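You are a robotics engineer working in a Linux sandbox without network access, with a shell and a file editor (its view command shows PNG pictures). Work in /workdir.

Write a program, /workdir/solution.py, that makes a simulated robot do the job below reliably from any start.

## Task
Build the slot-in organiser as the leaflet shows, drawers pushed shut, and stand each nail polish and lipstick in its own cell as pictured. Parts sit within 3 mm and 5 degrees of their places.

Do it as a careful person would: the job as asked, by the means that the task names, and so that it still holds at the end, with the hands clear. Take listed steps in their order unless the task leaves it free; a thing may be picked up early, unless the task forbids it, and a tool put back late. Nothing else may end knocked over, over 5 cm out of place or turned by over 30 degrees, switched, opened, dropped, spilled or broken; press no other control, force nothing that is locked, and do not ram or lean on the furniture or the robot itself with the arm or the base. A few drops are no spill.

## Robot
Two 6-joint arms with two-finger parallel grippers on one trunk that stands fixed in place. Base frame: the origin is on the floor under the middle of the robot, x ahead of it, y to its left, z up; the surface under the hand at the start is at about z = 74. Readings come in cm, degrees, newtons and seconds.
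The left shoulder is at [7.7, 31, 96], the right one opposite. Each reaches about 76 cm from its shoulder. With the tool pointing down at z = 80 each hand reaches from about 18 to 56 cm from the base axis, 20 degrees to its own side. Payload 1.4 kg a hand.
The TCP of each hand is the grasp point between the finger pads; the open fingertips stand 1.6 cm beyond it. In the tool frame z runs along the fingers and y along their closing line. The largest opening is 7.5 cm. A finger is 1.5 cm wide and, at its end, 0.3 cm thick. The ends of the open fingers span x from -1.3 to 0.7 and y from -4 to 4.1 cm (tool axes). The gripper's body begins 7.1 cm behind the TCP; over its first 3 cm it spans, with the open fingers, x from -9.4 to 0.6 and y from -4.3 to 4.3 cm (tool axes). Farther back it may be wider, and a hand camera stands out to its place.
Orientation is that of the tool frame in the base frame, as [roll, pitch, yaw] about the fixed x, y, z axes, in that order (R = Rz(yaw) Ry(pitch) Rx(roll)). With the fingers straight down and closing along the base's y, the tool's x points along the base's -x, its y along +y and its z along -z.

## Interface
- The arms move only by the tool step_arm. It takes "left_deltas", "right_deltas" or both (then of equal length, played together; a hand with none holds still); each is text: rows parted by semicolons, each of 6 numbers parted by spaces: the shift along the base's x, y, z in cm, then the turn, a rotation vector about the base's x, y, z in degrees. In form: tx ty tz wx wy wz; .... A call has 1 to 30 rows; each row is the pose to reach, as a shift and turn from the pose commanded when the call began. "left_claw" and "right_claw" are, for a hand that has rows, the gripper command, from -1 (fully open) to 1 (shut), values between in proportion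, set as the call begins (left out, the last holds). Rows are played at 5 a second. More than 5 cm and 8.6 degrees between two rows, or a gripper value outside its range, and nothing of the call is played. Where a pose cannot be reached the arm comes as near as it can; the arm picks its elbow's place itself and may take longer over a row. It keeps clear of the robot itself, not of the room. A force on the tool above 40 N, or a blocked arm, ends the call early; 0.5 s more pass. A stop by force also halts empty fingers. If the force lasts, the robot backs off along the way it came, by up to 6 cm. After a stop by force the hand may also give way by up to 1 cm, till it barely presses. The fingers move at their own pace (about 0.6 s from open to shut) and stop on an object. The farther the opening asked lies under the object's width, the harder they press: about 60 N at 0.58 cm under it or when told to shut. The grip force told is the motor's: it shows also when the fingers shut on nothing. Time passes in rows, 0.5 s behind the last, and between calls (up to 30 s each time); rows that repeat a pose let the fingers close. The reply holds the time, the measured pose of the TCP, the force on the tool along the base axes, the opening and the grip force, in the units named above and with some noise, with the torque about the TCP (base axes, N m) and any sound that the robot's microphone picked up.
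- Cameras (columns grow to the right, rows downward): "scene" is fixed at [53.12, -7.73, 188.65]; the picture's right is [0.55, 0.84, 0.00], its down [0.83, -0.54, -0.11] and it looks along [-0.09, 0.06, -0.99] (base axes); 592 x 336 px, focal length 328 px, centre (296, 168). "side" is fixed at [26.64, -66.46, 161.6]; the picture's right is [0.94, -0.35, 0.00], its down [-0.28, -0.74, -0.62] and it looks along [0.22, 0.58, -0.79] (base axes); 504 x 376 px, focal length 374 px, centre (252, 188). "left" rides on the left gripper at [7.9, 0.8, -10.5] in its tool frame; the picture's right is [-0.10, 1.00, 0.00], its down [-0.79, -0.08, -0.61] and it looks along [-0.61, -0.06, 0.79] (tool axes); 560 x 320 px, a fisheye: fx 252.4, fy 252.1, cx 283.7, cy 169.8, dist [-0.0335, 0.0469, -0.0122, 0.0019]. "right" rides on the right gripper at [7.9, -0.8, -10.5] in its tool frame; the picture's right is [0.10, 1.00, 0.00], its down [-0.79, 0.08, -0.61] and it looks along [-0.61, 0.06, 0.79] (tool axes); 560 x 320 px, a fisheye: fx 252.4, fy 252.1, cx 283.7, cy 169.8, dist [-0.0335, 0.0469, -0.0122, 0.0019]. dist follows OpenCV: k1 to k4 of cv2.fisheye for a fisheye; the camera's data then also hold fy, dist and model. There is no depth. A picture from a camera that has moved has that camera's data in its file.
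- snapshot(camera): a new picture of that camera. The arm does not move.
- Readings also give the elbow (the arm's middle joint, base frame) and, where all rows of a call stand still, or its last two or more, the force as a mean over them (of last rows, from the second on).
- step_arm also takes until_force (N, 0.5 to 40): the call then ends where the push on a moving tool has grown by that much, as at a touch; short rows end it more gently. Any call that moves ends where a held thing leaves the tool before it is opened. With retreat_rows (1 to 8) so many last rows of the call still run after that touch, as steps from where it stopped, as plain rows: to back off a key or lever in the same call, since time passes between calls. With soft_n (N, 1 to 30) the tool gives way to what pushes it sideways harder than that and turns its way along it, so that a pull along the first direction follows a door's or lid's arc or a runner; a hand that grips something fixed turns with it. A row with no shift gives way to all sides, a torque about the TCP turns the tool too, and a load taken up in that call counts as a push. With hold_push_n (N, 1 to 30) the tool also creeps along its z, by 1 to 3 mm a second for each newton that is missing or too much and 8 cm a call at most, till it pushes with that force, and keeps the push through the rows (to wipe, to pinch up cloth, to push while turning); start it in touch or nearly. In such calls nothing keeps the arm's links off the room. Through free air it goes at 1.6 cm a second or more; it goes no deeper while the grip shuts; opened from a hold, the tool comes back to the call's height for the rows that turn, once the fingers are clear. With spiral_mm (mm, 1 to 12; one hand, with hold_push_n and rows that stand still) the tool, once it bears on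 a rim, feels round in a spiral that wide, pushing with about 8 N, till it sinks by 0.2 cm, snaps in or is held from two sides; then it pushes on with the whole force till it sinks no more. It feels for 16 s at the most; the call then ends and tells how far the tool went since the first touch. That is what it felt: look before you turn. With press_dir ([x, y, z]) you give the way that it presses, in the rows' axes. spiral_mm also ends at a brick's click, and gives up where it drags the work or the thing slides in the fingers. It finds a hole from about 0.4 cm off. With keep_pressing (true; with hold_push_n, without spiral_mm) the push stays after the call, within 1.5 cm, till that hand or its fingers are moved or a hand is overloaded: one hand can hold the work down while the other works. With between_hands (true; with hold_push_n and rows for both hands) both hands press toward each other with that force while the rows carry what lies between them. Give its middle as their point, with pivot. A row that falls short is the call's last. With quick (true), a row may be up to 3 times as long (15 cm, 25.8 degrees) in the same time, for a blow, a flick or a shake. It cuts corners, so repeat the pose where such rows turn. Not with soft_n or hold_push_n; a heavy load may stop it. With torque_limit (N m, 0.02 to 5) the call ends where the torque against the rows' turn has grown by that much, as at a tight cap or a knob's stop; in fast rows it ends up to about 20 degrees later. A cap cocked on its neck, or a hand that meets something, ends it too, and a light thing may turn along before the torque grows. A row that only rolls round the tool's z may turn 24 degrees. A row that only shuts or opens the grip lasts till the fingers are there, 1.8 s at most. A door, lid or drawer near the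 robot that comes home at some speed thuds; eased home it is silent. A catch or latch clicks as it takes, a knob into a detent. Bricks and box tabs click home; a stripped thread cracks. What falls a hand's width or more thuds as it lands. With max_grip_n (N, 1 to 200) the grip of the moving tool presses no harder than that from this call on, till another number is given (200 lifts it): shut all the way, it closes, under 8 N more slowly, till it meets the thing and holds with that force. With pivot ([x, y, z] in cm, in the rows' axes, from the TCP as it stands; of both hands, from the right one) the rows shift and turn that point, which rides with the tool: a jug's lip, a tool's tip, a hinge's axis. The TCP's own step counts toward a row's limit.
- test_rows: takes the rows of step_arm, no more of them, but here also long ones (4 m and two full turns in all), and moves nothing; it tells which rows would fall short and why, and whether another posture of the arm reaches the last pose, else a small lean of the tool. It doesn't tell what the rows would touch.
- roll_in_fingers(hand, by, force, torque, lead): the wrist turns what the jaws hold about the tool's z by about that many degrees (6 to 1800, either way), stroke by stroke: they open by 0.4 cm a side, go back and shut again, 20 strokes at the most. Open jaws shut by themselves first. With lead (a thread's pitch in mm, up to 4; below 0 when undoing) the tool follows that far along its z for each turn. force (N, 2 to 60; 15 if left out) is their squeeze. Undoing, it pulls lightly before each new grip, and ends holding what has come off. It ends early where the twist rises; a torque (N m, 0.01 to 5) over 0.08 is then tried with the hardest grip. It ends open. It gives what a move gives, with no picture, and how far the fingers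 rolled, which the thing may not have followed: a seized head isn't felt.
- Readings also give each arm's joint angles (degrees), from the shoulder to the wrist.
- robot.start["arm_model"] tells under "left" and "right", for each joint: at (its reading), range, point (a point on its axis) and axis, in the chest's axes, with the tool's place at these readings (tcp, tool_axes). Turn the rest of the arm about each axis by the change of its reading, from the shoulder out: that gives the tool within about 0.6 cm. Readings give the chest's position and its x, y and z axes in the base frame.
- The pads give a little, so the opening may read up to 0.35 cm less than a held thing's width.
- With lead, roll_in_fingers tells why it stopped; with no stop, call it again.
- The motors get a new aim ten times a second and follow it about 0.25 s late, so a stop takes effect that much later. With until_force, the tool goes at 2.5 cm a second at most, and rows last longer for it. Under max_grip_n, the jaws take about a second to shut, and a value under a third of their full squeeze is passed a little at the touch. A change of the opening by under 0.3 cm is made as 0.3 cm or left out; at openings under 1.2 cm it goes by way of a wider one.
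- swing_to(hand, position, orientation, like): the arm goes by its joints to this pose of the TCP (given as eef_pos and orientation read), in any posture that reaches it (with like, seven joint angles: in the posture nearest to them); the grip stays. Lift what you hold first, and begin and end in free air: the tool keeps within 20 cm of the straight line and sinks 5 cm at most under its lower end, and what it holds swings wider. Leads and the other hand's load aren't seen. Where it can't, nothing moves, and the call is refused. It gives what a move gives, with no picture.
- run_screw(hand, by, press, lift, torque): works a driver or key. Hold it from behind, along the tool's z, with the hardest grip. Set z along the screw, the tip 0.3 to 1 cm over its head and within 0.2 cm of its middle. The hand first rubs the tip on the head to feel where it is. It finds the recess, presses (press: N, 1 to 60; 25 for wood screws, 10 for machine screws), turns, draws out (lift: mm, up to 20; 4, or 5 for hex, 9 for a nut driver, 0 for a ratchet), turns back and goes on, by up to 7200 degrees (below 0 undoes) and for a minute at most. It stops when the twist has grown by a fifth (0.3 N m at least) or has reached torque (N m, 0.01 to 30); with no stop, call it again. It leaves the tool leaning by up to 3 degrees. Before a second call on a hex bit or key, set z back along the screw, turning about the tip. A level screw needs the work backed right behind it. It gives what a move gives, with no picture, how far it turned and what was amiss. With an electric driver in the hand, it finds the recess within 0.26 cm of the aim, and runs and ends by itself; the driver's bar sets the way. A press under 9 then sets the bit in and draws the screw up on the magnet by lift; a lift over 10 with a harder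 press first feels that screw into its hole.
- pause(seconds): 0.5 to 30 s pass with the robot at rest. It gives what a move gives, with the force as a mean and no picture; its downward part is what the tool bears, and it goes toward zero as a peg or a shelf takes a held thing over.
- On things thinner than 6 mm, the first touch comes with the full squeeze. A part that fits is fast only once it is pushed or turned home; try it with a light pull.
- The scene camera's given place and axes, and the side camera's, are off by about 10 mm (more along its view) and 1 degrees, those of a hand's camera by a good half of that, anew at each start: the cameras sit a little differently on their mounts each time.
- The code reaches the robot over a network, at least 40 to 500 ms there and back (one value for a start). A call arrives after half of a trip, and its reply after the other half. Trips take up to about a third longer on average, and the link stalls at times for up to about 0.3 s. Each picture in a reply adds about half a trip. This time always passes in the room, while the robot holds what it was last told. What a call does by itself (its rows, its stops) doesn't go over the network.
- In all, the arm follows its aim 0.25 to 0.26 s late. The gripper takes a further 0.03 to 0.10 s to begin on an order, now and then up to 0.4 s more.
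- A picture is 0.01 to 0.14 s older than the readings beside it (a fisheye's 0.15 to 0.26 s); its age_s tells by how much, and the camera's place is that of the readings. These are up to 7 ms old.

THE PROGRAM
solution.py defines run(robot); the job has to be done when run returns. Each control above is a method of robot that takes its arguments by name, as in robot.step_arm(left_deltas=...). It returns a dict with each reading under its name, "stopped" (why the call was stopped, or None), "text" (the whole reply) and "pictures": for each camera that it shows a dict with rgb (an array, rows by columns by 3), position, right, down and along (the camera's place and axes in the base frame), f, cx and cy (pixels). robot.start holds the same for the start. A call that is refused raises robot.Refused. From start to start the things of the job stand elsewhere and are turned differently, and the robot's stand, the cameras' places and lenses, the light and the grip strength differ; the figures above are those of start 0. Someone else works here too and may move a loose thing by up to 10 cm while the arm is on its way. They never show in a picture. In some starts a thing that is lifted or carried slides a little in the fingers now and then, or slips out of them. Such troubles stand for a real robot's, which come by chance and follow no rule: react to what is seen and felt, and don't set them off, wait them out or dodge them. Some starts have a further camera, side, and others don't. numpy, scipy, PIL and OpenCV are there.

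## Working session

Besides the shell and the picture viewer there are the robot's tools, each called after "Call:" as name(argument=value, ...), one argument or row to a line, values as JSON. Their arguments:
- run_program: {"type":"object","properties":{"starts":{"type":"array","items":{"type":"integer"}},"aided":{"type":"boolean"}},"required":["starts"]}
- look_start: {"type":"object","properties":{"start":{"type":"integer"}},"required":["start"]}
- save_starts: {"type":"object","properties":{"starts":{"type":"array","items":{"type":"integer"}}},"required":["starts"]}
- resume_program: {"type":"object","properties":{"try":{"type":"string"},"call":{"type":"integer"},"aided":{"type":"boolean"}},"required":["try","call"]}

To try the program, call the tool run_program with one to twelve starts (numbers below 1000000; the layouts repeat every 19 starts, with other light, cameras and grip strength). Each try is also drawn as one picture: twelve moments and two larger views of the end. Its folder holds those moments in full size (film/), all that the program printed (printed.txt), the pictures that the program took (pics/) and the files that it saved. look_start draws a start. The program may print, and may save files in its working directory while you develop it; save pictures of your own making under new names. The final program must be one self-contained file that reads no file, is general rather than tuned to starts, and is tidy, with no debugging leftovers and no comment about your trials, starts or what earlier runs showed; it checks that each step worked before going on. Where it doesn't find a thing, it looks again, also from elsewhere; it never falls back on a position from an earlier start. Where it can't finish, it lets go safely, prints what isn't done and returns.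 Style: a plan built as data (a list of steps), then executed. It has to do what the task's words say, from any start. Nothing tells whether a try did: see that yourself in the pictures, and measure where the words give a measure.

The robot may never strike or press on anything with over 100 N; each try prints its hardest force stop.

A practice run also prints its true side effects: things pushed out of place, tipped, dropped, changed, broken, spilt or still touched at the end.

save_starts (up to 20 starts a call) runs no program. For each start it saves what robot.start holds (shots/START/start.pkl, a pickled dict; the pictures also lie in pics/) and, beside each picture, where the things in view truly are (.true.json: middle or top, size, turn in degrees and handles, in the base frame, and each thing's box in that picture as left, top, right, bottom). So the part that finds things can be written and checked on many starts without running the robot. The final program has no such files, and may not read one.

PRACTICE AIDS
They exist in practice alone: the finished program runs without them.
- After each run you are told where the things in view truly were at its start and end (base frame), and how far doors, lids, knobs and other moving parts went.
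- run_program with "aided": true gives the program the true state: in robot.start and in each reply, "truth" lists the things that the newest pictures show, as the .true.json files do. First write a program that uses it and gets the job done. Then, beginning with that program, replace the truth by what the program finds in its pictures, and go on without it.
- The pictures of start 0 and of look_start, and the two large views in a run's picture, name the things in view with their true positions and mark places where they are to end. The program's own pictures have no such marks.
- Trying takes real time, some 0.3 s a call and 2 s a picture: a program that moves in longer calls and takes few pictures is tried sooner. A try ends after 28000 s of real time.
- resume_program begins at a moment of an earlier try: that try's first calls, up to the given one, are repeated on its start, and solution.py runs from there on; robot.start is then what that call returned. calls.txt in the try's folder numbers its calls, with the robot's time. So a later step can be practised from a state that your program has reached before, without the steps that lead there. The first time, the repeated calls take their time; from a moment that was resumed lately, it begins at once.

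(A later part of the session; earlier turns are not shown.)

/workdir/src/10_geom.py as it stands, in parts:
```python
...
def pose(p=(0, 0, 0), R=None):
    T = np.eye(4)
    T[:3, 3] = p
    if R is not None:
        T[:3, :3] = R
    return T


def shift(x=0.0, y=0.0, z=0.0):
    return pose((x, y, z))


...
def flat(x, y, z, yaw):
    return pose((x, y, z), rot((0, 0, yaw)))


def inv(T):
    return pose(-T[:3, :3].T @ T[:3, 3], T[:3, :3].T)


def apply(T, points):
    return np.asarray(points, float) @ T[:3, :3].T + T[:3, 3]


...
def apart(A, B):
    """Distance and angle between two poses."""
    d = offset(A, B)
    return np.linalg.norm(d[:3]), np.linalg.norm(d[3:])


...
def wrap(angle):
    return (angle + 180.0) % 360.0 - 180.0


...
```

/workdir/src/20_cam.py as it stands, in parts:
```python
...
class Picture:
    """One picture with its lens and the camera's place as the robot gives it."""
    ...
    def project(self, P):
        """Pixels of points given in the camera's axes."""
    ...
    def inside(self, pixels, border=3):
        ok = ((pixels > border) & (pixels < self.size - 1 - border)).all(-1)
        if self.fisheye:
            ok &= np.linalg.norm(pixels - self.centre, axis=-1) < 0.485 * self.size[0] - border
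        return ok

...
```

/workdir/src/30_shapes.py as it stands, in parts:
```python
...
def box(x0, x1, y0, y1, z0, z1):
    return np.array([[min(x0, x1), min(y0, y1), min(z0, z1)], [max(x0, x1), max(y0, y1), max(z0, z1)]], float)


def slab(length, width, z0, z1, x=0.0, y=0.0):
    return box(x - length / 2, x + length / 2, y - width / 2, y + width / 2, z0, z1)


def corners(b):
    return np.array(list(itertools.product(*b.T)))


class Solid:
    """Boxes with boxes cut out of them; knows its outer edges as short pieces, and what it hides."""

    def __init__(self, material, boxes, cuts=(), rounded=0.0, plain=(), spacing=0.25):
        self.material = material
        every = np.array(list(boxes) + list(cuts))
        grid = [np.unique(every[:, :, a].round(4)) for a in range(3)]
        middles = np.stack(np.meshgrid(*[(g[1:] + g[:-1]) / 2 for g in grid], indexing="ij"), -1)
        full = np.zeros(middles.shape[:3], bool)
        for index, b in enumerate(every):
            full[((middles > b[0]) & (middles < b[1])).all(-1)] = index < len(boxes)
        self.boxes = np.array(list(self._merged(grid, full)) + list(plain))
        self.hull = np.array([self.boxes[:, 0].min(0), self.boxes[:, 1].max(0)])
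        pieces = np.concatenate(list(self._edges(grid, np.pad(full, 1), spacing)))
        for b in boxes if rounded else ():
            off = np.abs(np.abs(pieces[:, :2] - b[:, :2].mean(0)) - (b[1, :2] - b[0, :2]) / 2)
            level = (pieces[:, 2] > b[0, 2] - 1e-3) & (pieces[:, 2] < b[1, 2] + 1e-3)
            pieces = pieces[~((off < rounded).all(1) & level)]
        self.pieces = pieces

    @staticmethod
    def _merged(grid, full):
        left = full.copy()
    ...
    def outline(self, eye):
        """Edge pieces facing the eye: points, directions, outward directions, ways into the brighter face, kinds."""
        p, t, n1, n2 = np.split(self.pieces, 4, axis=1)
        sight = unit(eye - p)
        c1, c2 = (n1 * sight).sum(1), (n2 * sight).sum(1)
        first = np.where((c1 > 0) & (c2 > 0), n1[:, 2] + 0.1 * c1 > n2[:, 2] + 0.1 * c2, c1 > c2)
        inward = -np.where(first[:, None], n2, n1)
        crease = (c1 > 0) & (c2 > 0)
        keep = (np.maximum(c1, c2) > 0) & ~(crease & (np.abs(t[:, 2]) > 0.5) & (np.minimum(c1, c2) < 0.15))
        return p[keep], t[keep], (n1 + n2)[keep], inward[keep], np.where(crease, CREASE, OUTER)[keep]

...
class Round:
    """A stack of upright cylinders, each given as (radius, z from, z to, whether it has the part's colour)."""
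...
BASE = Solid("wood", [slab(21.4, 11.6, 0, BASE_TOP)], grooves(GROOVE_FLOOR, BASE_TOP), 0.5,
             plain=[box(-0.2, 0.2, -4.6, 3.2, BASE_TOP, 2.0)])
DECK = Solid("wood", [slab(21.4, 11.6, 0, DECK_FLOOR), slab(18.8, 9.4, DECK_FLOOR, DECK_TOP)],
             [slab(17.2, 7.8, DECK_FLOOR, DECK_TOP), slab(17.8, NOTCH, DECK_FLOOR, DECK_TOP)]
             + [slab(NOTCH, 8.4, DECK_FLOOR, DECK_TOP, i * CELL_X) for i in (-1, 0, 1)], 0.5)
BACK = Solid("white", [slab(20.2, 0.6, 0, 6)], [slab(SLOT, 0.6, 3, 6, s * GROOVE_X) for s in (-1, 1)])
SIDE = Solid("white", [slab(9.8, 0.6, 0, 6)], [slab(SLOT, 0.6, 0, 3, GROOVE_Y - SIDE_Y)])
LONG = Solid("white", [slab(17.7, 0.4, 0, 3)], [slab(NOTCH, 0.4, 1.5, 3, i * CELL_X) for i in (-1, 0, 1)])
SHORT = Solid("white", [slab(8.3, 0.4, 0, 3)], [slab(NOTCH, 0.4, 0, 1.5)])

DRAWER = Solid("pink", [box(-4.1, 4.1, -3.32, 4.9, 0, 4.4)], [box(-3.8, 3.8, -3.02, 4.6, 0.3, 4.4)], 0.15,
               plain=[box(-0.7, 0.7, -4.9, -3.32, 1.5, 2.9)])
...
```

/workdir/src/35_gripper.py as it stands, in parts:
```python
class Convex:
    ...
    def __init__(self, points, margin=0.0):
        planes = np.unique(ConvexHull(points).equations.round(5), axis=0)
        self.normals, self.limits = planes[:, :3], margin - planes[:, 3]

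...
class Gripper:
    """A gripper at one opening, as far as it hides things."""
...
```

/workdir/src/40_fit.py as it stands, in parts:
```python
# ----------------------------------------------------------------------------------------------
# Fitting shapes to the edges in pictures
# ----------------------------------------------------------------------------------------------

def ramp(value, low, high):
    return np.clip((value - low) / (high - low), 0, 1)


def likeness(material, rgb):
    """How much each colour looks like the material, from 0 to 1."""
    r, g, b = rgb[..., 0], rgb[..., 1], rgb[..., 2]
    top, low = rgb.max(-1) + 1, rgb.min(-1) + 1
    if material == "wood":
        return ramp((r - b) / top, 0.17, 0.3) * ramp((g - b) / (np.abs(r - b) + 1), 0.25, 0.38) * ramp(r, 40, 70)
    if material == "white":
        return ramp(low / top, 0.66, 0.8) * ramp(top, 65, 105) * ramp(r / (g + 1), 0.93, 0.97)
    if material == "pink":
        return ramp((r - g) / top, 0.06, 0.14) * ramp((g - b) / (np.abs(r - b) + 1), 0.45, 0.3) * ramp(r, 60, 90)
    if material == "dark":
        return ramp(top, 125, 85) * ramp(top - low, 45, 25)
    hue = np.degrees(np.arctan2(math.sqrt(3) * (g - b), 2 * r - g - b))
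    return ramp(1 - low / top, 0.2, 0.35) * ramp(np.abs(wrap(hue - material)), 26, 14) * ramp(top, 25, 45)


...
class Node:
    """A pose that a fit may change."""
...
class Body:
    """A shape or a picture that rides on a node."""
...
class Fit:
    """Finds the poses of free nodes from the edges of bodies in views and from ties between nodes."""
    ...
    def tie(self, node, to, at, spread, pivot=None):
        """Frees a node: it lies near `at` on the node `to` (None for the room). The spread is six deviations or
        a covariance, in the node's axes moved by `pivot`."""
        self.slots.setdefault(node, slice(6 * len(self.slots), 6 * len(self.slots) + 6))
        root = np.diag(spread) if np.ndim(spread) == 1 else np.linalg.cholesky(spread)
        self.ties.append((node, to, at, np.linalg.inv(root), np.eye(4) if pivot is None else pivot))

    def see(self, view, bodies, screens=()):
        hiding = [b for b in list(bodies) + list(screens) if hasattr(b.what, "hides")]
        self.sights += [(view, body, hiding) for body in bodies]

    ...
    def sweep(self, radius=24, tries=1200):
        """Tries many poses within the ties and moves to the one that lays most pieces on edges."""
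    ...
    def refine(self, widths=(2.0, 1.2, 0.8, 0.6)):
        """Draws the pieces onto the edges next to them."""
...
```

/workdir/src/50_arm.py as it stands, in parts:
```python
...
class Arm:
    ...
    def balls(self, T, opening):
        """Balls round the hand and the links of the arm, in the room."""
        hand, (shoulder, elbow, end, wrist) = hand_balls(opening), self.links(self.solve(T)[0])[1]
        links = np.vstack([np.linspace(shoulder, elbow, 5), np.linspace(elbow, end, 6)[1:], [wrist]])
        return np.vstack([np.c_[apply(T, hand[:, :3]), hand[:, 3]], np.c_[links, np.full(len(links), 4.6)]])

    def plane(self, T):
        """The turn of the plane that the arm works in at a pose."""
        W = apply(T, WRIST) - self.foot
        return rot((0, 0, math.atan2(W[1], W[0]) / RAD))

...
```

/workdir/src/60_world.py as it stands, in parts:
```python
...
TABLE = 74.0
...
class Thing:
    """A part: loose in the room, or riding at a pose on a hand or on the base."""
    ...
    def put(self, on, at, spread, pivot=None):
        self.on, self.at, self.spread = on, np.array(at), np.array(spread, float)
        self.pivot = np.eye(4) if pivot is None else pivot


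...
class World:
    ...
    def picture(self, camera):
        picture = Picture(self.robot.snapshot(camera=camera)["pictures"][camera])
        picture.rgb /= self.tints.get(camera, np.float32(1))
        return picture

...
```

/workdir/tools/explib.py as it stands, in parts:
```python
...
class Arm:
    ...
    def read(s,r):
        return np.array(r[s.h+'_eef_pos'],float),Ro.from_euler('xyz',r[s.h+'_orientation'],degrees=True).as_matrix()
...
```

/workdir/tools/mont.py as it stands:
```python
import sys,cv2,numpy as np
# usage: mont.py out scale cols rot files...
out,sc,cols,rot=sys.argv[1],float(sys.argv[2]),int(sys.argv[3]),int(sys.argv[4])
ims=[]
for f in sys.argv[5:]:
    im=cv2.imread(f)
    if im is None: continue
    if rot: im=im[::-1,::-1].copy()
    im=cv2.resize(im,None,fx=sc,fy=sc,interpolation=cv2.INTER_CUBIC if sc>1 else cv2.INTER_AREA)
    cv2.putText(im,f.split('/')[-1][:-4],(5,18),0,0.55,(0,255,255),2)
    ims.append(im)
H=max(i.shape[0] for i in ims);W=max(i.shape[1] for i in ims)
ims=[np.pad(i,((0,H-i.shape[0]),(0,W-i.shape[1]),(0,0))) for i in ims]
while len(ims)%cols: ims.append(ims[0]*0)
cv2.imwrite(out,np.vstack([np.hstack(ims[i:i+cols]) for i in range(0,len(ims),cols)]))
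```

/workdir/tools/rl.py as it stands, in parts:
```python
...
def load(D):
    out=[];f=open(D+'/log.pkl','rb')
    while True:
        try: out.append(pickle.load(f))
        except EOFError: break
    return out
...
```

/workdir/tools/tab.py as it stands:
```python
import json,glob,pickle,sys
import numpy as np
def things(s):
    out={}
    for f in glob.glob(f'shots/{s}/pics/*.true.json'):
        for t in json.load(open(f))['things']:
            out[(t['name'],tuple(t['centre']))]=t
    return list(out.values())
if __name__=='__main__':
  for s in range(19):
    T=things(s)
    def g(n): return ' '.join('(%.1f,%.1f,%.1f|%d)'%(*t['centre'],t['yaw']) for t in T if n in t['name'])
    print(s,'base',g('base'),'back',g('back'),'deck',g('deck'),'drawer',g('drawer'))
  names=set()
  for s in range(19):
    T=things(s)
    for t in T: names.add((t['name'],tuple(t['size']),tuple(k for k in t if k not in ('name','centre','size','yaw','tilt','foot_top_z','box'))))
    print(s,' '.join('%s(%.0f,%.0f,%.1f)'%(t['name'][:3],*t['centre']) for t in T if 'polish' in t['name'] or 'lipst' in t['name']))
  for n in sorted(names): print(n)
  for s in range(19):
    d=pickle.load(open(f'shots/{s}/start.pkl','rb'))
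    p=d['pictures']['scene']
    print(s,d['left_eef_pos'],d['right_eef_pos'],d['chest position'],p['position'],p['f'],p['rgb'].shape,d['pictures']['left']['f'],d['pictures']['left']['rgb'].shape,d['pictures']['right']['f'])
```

```bash
cd /workdir && python3 - <<'E'
import re
s=open('src/30_shapes.py').read()
s=s.replace('''    def __init__(self, material, boxes, cuts=(), rounded=0.0, plain=(), spacing=0.25):
        self.material = material
''','''    def __init__(self, material, boxes, cuts=(), rounded=0.0, plain=(), spacing=0.25):
        self.material = material
        self.skin = np.vstack([corners(b) for b in boxes])
''')
s=s.replace('''            pieces = pieces[~((off < rounded).all(1) & level)]
        self.pieces = pieces
''','''            pieces = pieces[~((off < rounded).all(1) & level)]
        if material == "dark":
            pieces = pieces[(np.abs(pieces[:, :2]) > self.hull[1, :2] - 0.01).any(1)]
        self.pieces = pieces
''')
s=s.replace('''        return p[keep], t[keep], (n1 + n2)[keep]''','''        keep &= ~crease | (self.material != "dark")
        return p[keep], t[keep], (n1 + n2)[keep]''')
s=s.replace('''        self.hull = np.array([self.boxes[:, 0].min(0), self.boxes[:, 1].max(0)])

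    def outline(self, eye):
        """As for''','''        self.hull = np.array([self.boxes[:, 0].min(0), self.boxes[:, 1].max(0)])
        radius, z0, z1, _ = drums[0]
        self.skin = np.array([(radius * math.cos(a), radius * math.sin(a), z)
                              for a in np.arange(12) * math.pi / 6 for z in (z0, z1)])

    def outline(self, eye):
        """As for''')
i=s.index('DRAWER = Solid')
s=s[:i].rstrip()+'''
DRAWER = Solid("rose", [box(-4.1, 4.1, -3.32, 4.9, 0, 4.4)], [box(-3.8, 3.8, -3.02, 4.6, 0.3, 4.4)], 0.15,
               plain=[box(-0.7, 0.7, -4.9, -3.32, 1.5, 2.9)])
POLISH, LIPSTICK = [(1.5, 0, 3.8, True), (0.74, 4.5, 8.0, False)], [(1.1, 0, 7.4, True)]

# The rack is a tray with a rail for each flat part: the part's shape and its place along and across the tray.
TRAY_FLOOR, RAIL = 0.5, 0.8
RAILS = {"back panel": (BACK, 0, 12.7), "left side": (SIDE, -6.3, 8.3), "right side": (SIDE, 6.3, 8.3),
         "long divider": (LONG, 0, 3.9), "left divider": (SHORT, -6, -0.3), "right divider": (SHORT, 6, -0.3),
         "middle divider": (SHORT, 0, -4.5)}


def tray(rails=()):
    ribs = [slab(1.2 * shape.hull[1, 0], 0.3, TRAY_FLOOR, TRAY_FLOOR + RAIL, x, y + side * (shape.hull[1, 1] + 0.25))
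            for shape, x, y in rails for side in (-1, 1)]
    return Solid("dark", [slab(25.6, 31.2, 0, 0.9)], [slab(24.8, 30.4, TRAY_FLOOR, 0.9)], 1.5, ribs, 0.5)


TRAY, RACK = tray(), tray(RAILS.values())


'''
open('src/30_shapes.py','w').write(s)
s=open('src/40_fit.py').read()
s=s.replace('"pink"','"rose"')
s=s.replace('''    hue = np.degrees(np.arctan2(math.sqrt(3) * (g - b), 2 * r - g - b))
    return ramp(1 - low / top, 0.2, 0.35) * ramp(np.abs(wrap(hue - material)), 26, 14) * ramp(top, 25, 45)
''','''    hue, leeway, saturation = PAINTS[material]
    off = np.abs(wrap(np.degrees(np.arctan2(math.sqrt(3) * (g - b), 2 * r - g - b)) - hue))
    return ramp(1 - low / top, saturation - 0.14, saturation) * ramp(off, 1.8 * leeway, leeway) * ramp(top, 25, 45)
''')
s=s.replace('''def ramp(value''','''# Hue, its leeway and the least saturation of each paint.
PAINTS = {"red": (359, 7, 0.6), "orange": (21, 7, 0.64), "yellow": (51, 9, 0.58), "green": (106, 18, 0.35),
          "teal": (177, 14, 0.38), "blue": (226, 8, 0.42), "purple": (285, 18, 0.35), "pink": (343, 7, 0.34)}


def ramp(value''')
open('src/40_fit.py','w').write(s)
E
cat > src/65_find.py <<'E'


# ----------------------------------------------------------------------------------------------
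# Finding things in a whole picture
# ----------------------------------------------------------------------------------------------

WORK_AREA = box(20, 85, -80, 70, 0, 0)[:, :2]
TABLE_COLOUR = np.array([138.0, 150.0, 147.0], np.float32)


def table_tint(picture, T):
    """How the table's colour in a picture differs from its true one."""
    spots = apply(inv(T), list(itertools.product(range(38, 80), range(-70, 70), [TABLE])))
    pixels = picture.project(spots)
    colours = picture.colours(pixels[picture.inside(pixels) & (spots[:, 2] > 1)])
    colours = colours[(colours.max(1) > 60) & (colours[:, 0] < 1.15 * colours[:, 1])]
    if len(colours) < 200:
        return np.ones(3, np.float32)
    usual = np.median(colours, 0)
    for _ in range(6):
        ratio = np.log((colours + 1) / (usual + 1))
        level = ratio.mean(1)
        weight = np.exp(-((ratio - level[:, None]) ** 2).sum(1) / 0.06**2 - (level / 0.35) ** 2) + 1e-9
        usual = weight @ colours / weight.sum()
    return (usual / TABLE_COLOUR).astype(np.float32)


class Search:
    """One picture taken from a known place, and the parts of it that are hidden or already accounted for."""

    def __init__(self, world, picture, T):
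        self.world, self.picture, self.T, self.back = world, picture, T, inv(T)
        self.view = Body(picture, Node(T))
        self.pixels = np.stack(np.meshgrid(*map(np.arange, picture.size)), -1)
        ground = self.ground(self.pixels, TABLE + 2)[..., :2]
        self.area = picture.inside(self.pixels, 1) & ((ground > WORK_AREA[0]) & (ground < WORK_AREA[1])).all(-1)
        self.screens = [Body(Gripper(arm.opening), Node(arm.T)) for arm in world.arms]
        self.hidden, self.taken = ~picture.inside(self.pixels, 1), np.zeros(self.area.shape, bool)
        for arm, screen in zip(world.arms, self.screens):
            for lump in screen.what.lumps:
                self.hidden |= self.mask(apply(arm.T, lump.points), 2)
            for ball in arm.balls(arm.T, arm.opening):
                if ball[3] > 4:
                    self.hidden |= self.mask(ball[:3] + 0.7 * ball[3] * (2 * corners(box(0, 1, 0, 1, 0, 1)) - 1))

    def ground(self, pixels, height):
        """Where the rays of pixels meet a level plane."""
        rays = self.picture.rays(pixels) @ self.T[:3, :3].T
        return self.T[:3, 3] + rays * (height - self.T[2, 3]) / np.minimum(rays[..., 2:], -0.05)

    def figure(self, points):
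        """The outline, in pixels, of the convex body round points of the room."""
        P = apply(self.back, points)
        if self.picture.fisheye:
            P = np.concatenate([P, ((P[:, None] + P) / 2).reshape(-1, 3)])
        P = P[P[:, 2] > 0.5]
        return cv2.convexHull(self.picture.project(P).astype(np.float32))[:, 0] if len(P) > 2 else None

    def mask(self, points, wider=0):
        mask, figure = np.zeros(self.area.shape, np.uint8), self.figure(points)
        if figure is not None:
            cv2.fillConvexPoly(mask, np.rint(np.clip(figure, -3000, 3000)).astype(np.int32), 1)
        return cv2.dilate(mask, np.ones((2 * wider + 1,) * 2, np.uint8)) > 0

    def claim(self, thing):
        self.taken |= self.mask(apply(thing.T, thing.shape.skin), 1)

    def guesses(self, thing, stances):
        """Poses at which the thing's figure fills a patch of its colour, the best first, with their merits."""
        like = likeness(thing.shape.material, self.picture.rgb).astype(np.float32) * ~(self.hidden | self.taken)
        inner = np.where(self.hidden | self.taken, np.float32(0.7 if thing.shape.material == "dark" else 0.3), like)
        patches, _ = ndimage.label(ndimage.binary_dilation((like > 0.5) & self.area))
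        found = []
        for index, place in enumerate(ndimage.find_objects(patches), 1):
            patch = self.pixels[place][(patches[place] == index) & (like[place] > 0.5)]
            for stance, yaws in stances:
                found += self._laid(thing, stance, yaws, patch, inner, like)
        return sorted(found, key=lambda guess: -guess[0])

    def _laid(self, thing, stance, yaws, patch, inner, like):
        middle = apply(stance, thing.shape.skin.mean(0))
        centre = self.ground(patch.mean(0), TABLE + middle[2])
        scale = self.picture.f[0] / np.linalg.norm(centre - self.T[:3, 3])
        found = []
        for yaw in yaws:
            T = flat(*centre, yaw) @ pose(-middle) @ stance
            figure = self.figure(apply(T, thing.shape.skin))
            if figure is None or not 0.25 < len(patch) / (cv2.contourArea(figure) + 1) < 12:
                continue
            rim = max(2, round(0.8 * scale))
            corner = np.floor(figure.min(0)).astype(int) - rim
            size = np.ceil(figure.max(0)).astype(int) + rim + 1 - corner
            stencil = np.zeros(size[::-1], np.uint8)
            cv2.fillConvexPoly(stencil, np.rint((figure - corner - 0.0) * 16).astype(np.int32), 1, shift=4)
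            ring = cv2.dilate(stencil, np.ones((2 * rim + 1,) * 2, np.uint8)) - stencil
            stencil = cv2.erode(stencil, np.ones((2, 2), np.uint8)) if stencil.sum() > 12 else stencil
            play = np.maximum(np.abs(np.ptp(patch, axis=0) - np.ptp(figure, axis=0)).astype(int) // 2, 0) + 2 * rim
            merit = 0
            for image, kernel, sign in ((inner, stencil, 1), (like, ring, -1)):
                window = cv2.warpAffine(image, np.c_[np.eye(2), play - corner], tuple((size + 2 * play).tolist()))
                merit += sign * cv2.matchTemplate(window, np.float32(kernel / max(1, kernel.sum())), cv2.TM_CCORR)
            _, best, _, at = cv2.minMaxLoc(merit)
            centre_there = self.ground(patch.mean(0) + at - play, TABLE + middle[2])
            found.append((best, pose(centre_there - centre) @ T))
        return found

    def fitted(self, thing, T):
        """A resting pose drawn onto the picture's edges, and the share of its edges that the picture bears out."""
        if thing.shape.material != "dark":
            T = shift(z=self.world.floor(T[:3, 3]) - TABLE) @ T
        node, fit = Node(T), Fit()
        fit.tie(node, None, T, [0.6, 0.6, 0.02, 0.1, 0.1, 5], pose(thing.middle, T[:3, :3].T))
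        fit.see(self.view, [Body(thing.shape, node)], self.screens)
        return node.T if fit.sweep(8, 300).refine() else T, fit.support()[0]

    def find(self, thing, stances, least=0.4):
        """The best pose for a thing and its merit, or None."""
        tried = []
        for merit, T in self.guesses(thing, stances)[:12]:
            if merit > least and len(tried) < 4 and all(max(apart(T, U) / np.array([2, 25])) > 1 for _, U in tried):
                T, support = self.fitted(thing, T)
                tried.append((merit + support, T))
        return max(tried, key=lambda each: each[0], default=None)
E
sed -i 's/        planes = np.unique(ConvexHull(points)/        self.points = np.array(points)\n&/' src/35_gripper.py
cat > tools/tf.py <<'E'
from core import *
from tab import things
class Rb: pass
def floor(self,p): return TABLE
World.floor=floor
for s in map(int,sys.argv[1:]):
    rb=Rb(); rb.start=pickle.load(open(f'shots/{s}/start.pkl','rb')); w=World(rb)
    p=Picture(rb.start['pictures']['scene']); p.rgb/=table_tint(p,p.T); t0=time.time()
    S=Search(w,p,p.T); I=np.eye(4); out=[]; tr=things(s); im=cv2.resize(np.clip(p.rgb*(1-.6*S.hidden[...,None]),0,255).astype(np.uint8)[:,:,::-1],None,fx=1.5,fy=1.5)
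    L=[('deck',DECK,range(0,180,10)),('base',BASE,range(0,180,10)),('drawer',DRAWER,range(0,90,10)),('drawer',DRAWER,range(0,90,10))]
    L+=[(c+' nail',Round(c,POLISH),[0]) for c in 'teal yellow blue green'.split()]+[(c+' lip',Round(c,LIPSTICK),[0]) for c in 'red pink purple orange'.split()]+[('tray',TRAY,range(0,180,10))]*2
    for n,sh,ys in L:
        x=Thing(n,sh); r=S.find(x,[(I,ys)])
        if r is None: out.append(n+' NONE'); continue
        x.put(None,r[1],np.ones(6)); S.claim(x)
        d=min([np.array(t['centre'][:2])-x.centre[:2] for t in tr if n in t['name']],key=np.linalg.norm,default=np.zeros(2))
        out.append('%s %.2f(%.0f,%.0f)'%(n[:4],r[0],*d))
        cv2.polylines(im,[np.rint((S.figure(apply(x.T,sh.skin))+.17)*1.5).astype(np.int32)],True,(0,0,255),1)
        if n=='tray':
            b=[t for t in tr if 'back' in t['name']][0]; q=apply(inv(x.T),np.array(b['centre'])-np.r_[d0,0]); 
            if np.linalg.norm(q)<20: out.append(str(q[:2].round(1)))
        if n=='base': d0=d
    print(s,'%.1fs'%(time.time()-t0),*out); cv2.imwrite(f'v/f{s}.png',im)
E
python3 tools/tf.py $(seq 0 18)
```

```text
0 1.5s deck 1.74(-0,-0) base 1.80(-0,-0) draw 1.63(-1,0) draw 1.41(-1,0) teal 1.55(-0,-1) yellow nail NONE blue 1.38(-0,-1) gree 1.52(0,-1) red lip NONE pink 0.84(0,0) purp 1.63(0,0) orange lip NONE tray 1.51(0,0) [  0.3 -11.6] tray 1.18(0,0)
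1 2.0s deck 1.66(-1,4) base 1.74(-0,4) draw 1.64(0,5) draw 1.38(-1,6) teal 1.30(-0,4) yell 1.05(-0,3) blue nail NONE gree 1.58(-0,3) red  1.88(-0,4) pink 1.96(0,0) purp 1.92(0,0) oran 1.72(0,0) tray 1.45(0,0) [  0.4 -12.6] tray 1.28(0,0)
2 1.7s deck 1.78(-1,1) base 1.82(-1,1) draw 1.51(-2,2) draw 1.41(-3,1) teal 1.38(-1,1) yell 1.19(-1,0) blue 1.39(-1,0) gree 1.50(-1,1) red  1.76(-1,1) pink 1.31(0,0) purp 1.73(0,0) oran 1.68(0,0) tray 1.49(0,0) [  0.4 -12.4] tray 1.19(0,0)
3 1.6s deck 1.70(1,-0) base 1.79(1,-0) draw 1.48(0,1) draw 1.39(1,1) teal nail NONE yellow nail NONE blue 1.29(1,-0) green nail NONE red  1.68(2,-0) pink 1.91(0,0) purp 1.78(0,0) oran 1.71(0,0) tray 1.31(0,0) [  0.  -12.1] tray 1.20(0,0)
4 1.7s deck 1.83(3,2) base 1.75(3,2) draw 1.54(2,3) draw 1.11(3,3) teal 1.49(3,2) yell 1.21(3,2) blue 1.11(3,2) gree 1.33(3,2) red  1.89(3,2) pink 1.64(0,0) purp 1.72(0,0) oran 1.77(0,0) tray 1.18(0,0) tray 1.43(0,0) [  0.2 -12.7]
5 1.5s deck 1.73(1,0) base 1.30(1,-0) draw 1.40(-0,1) draw 1.38(1,0) teal 0.92(1,-0) yell 1.38(1,0) blue 1.48(2,0) gree 1.62(1,-0) red  1.87(1,-0) pink 1.80(0,0) purp 1.57(0,0) oran 1.77(0,0) tray 1.28(0,0) [  0.3 -12.5] tray 1.20(0,0)
6 1.5s deck 1.79(-2,-1) base 1.53(-1,-1) draw 1.58(-3,-1) drawer NONE teal 1.55(-2,-1) yell 1.49(-2,-1) blue 1.44(-2,-1) gree 1.35(-2,-1) red  1.87(-2,-1) pink 1.63(0,0) purp 1.73(0,0) oran 1.30(0,0) tray 1.46(0,0) tray 1.31(0,0) [  0.1 -12.7]
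7 1.7s deck 1.70(-1,-2) base 1.87(-0,-2) draw 1.69(-1,-1) draw 1.60(-1,-1) teal 1.61(-1,-1) yell 1.51(-0,-1) blue 1.46(-0,-1) gree 1.58(-0,-1) red  1.95(0,-2) pink 1.87(0,0) purp 1.75(0,0) oran 1.90(0,0) tray 1.17(0,0) [15.9 -3. ] tray 1.11(0,0)
8 1.5s deck 1.11(14,-27) base 0.72(-31,2) draw 1.51(-1,0) drawer NONE teal 1.18(0,-1) yell 1.56(0,-0) blue 1.55(0,-1) gree 1.42(0,-0) red  1.88(0,0) pink 1.79(0,0) purp 1.72(0,0) oran 1.73(0,0) tray 1.44(0,0) tray 1.38(0,0)
9 1.6s deck 1.60(-1,1) base 1.39(-0,0) draw 1.57(-2,2) draw 1.28(-2,1) teal 1.33(-0,1) yell 1.42(-0,1) blue 1.46(-0,1) gree 1.33(-0,1) red  1.94(-0,-0) pink 1.88(0,0) purp 1.27(0,0) oran 1.77(0,0) tray 1.21(0,0) tray 1.15(0,0) [  0. -13.]
10 1.5s deck 1.77(-1,-1) base 1.76(0,-1) draw 1.63(-2,-0) draw 1.49(-2,1) teal 1.59(-0,-1) yell 1.10(-0,-1) blue 1.65(-1,-1) gree 1.33(-0,-1) red  1.91(1,-1) pink 1.86(0,0) purp 1.82(0,0) oran 1.89(0,0) tray 1.19(0,0) [16.3 -3.2] tray 1.12(0,0)
11 1.3s deck 1.64(2,-3) base 1.58(2,-2) draw 1.61(2,-2) draw 1.28(1,-2) teal 1.46(1,-3) yellow nail NONE blue 0.95(1,-2) gree 1.43(1,-2) red  1.67(2,-1) pink 1.76(0,0) purp 1.32(0,0) oran 1.80(0,0) tray 1.64(0,0) [  0.4 -12.3] tray NONE
12 1.5s deck 1.82(0,2) base 1.81(0,2) draw 1.31(-1,3) draw 1.21(-1,2) teal 1.32(0,2) yell 1.17(1,2) blue 1.36(0,2) gree 1.36(0,2) red  1.85(0,2) pink 1.32(0,0) purp 1.90(0,0) oran 1.59(0,0) tray 1.58(0,0) [  0.4 -12.3] tray 1.16(0,0)
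13 1.4s deck 1.59(1,1) base 1.88(1,1) draw 1.71(-0,2) draw 1.62(-0,2) teal 1.51(1,1) yell 1.54(1,1) blue 1.50(1,1) gree 1.35(1,1) red  1.74(0,1) pink 1.77(0,0) purple lip NONE oran 1.53(0,0) tray 1.47(0,0) [  0.3 -12.4] tray NONE
14 1.5s deck 1.68(0,-1) base 1.56(0,-1) draw 1.54(0,-1) draw 1.49(-1,-0) teal 1.20(0,-1) yellow nail NONE blue 1.34(0,-1) gree 1.50(0,-1) red  1.17(-0,-1) pink 1.77(0,0) purp 1.93(0,0) oran 1.64(0,0) tray 1.23(0,0) [ -0.2 -12.5] tray NONE
15 1.7s deck 1.76(2,-1) base 1.52(2,-0) draw 1.59(1,0) draw 1.05(2,-0) teal 1.38(2,-1) yellow nail NONE blue 1.38(2,-1) gree 1.37(1,-1) red  1.90(1,0) pink 1.71(0,0) purp 1.77(0,0) oran 1.68(0,0) tray 1.32(0,0) tray 1.68(0,0) [  0.5 -12.1]
16 1.7s deck 1.64(1,0) base 1.13(1,-0) draw 1.55(1,1) draw 1.53(1,1) teal 1.50(1,0) yellow nail NONE blue 1.69(1,-0) gree 1.53(1,-0) red  1.70(1,-1) pink 0.83(0,0) purple lip NONE oran 1.08(0,0) tray 1.14(0,0) tray 1.13(0,0) [15.4 -2.6]
17 1.6s deck 1.53(-2,1) base 1.77(-2,1) draw 1.52(-3,2) draw 1.46(-3,2) teal 1.36(-1,1) yellow nail NONE blue 1.68(-2,1) gree 1.22(-2,1) red  1.80(-2,0) pink 1.75(0,0) purp 1.90(0,0) oran 1.69(0,0) tray 1.18(0,0) [15.5 -2.7] tray 1.12(0,0)
18 1.8s deck 1.39(1,2) base 1.76(2,1) draw 1.47(0,3) draw 1.40(-1,2) teal 1.42(2,2) yell 1.17(2,1) blue 1.43(2,2) gree 1.44(2,2) red  1.32(2,0) pink 1.83(0,0) purp 1.35(0,0) oran 1.83(0,0) tray 1.16(0,0) [ -0.4 -13.1] tray 1.13(0,0)
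```

```bash
cd /workdir && python3 tools/mont.py v/a.png 1 2 0 v/f{0,8,16,17,13,7}.png
```

```text
(no output)
```

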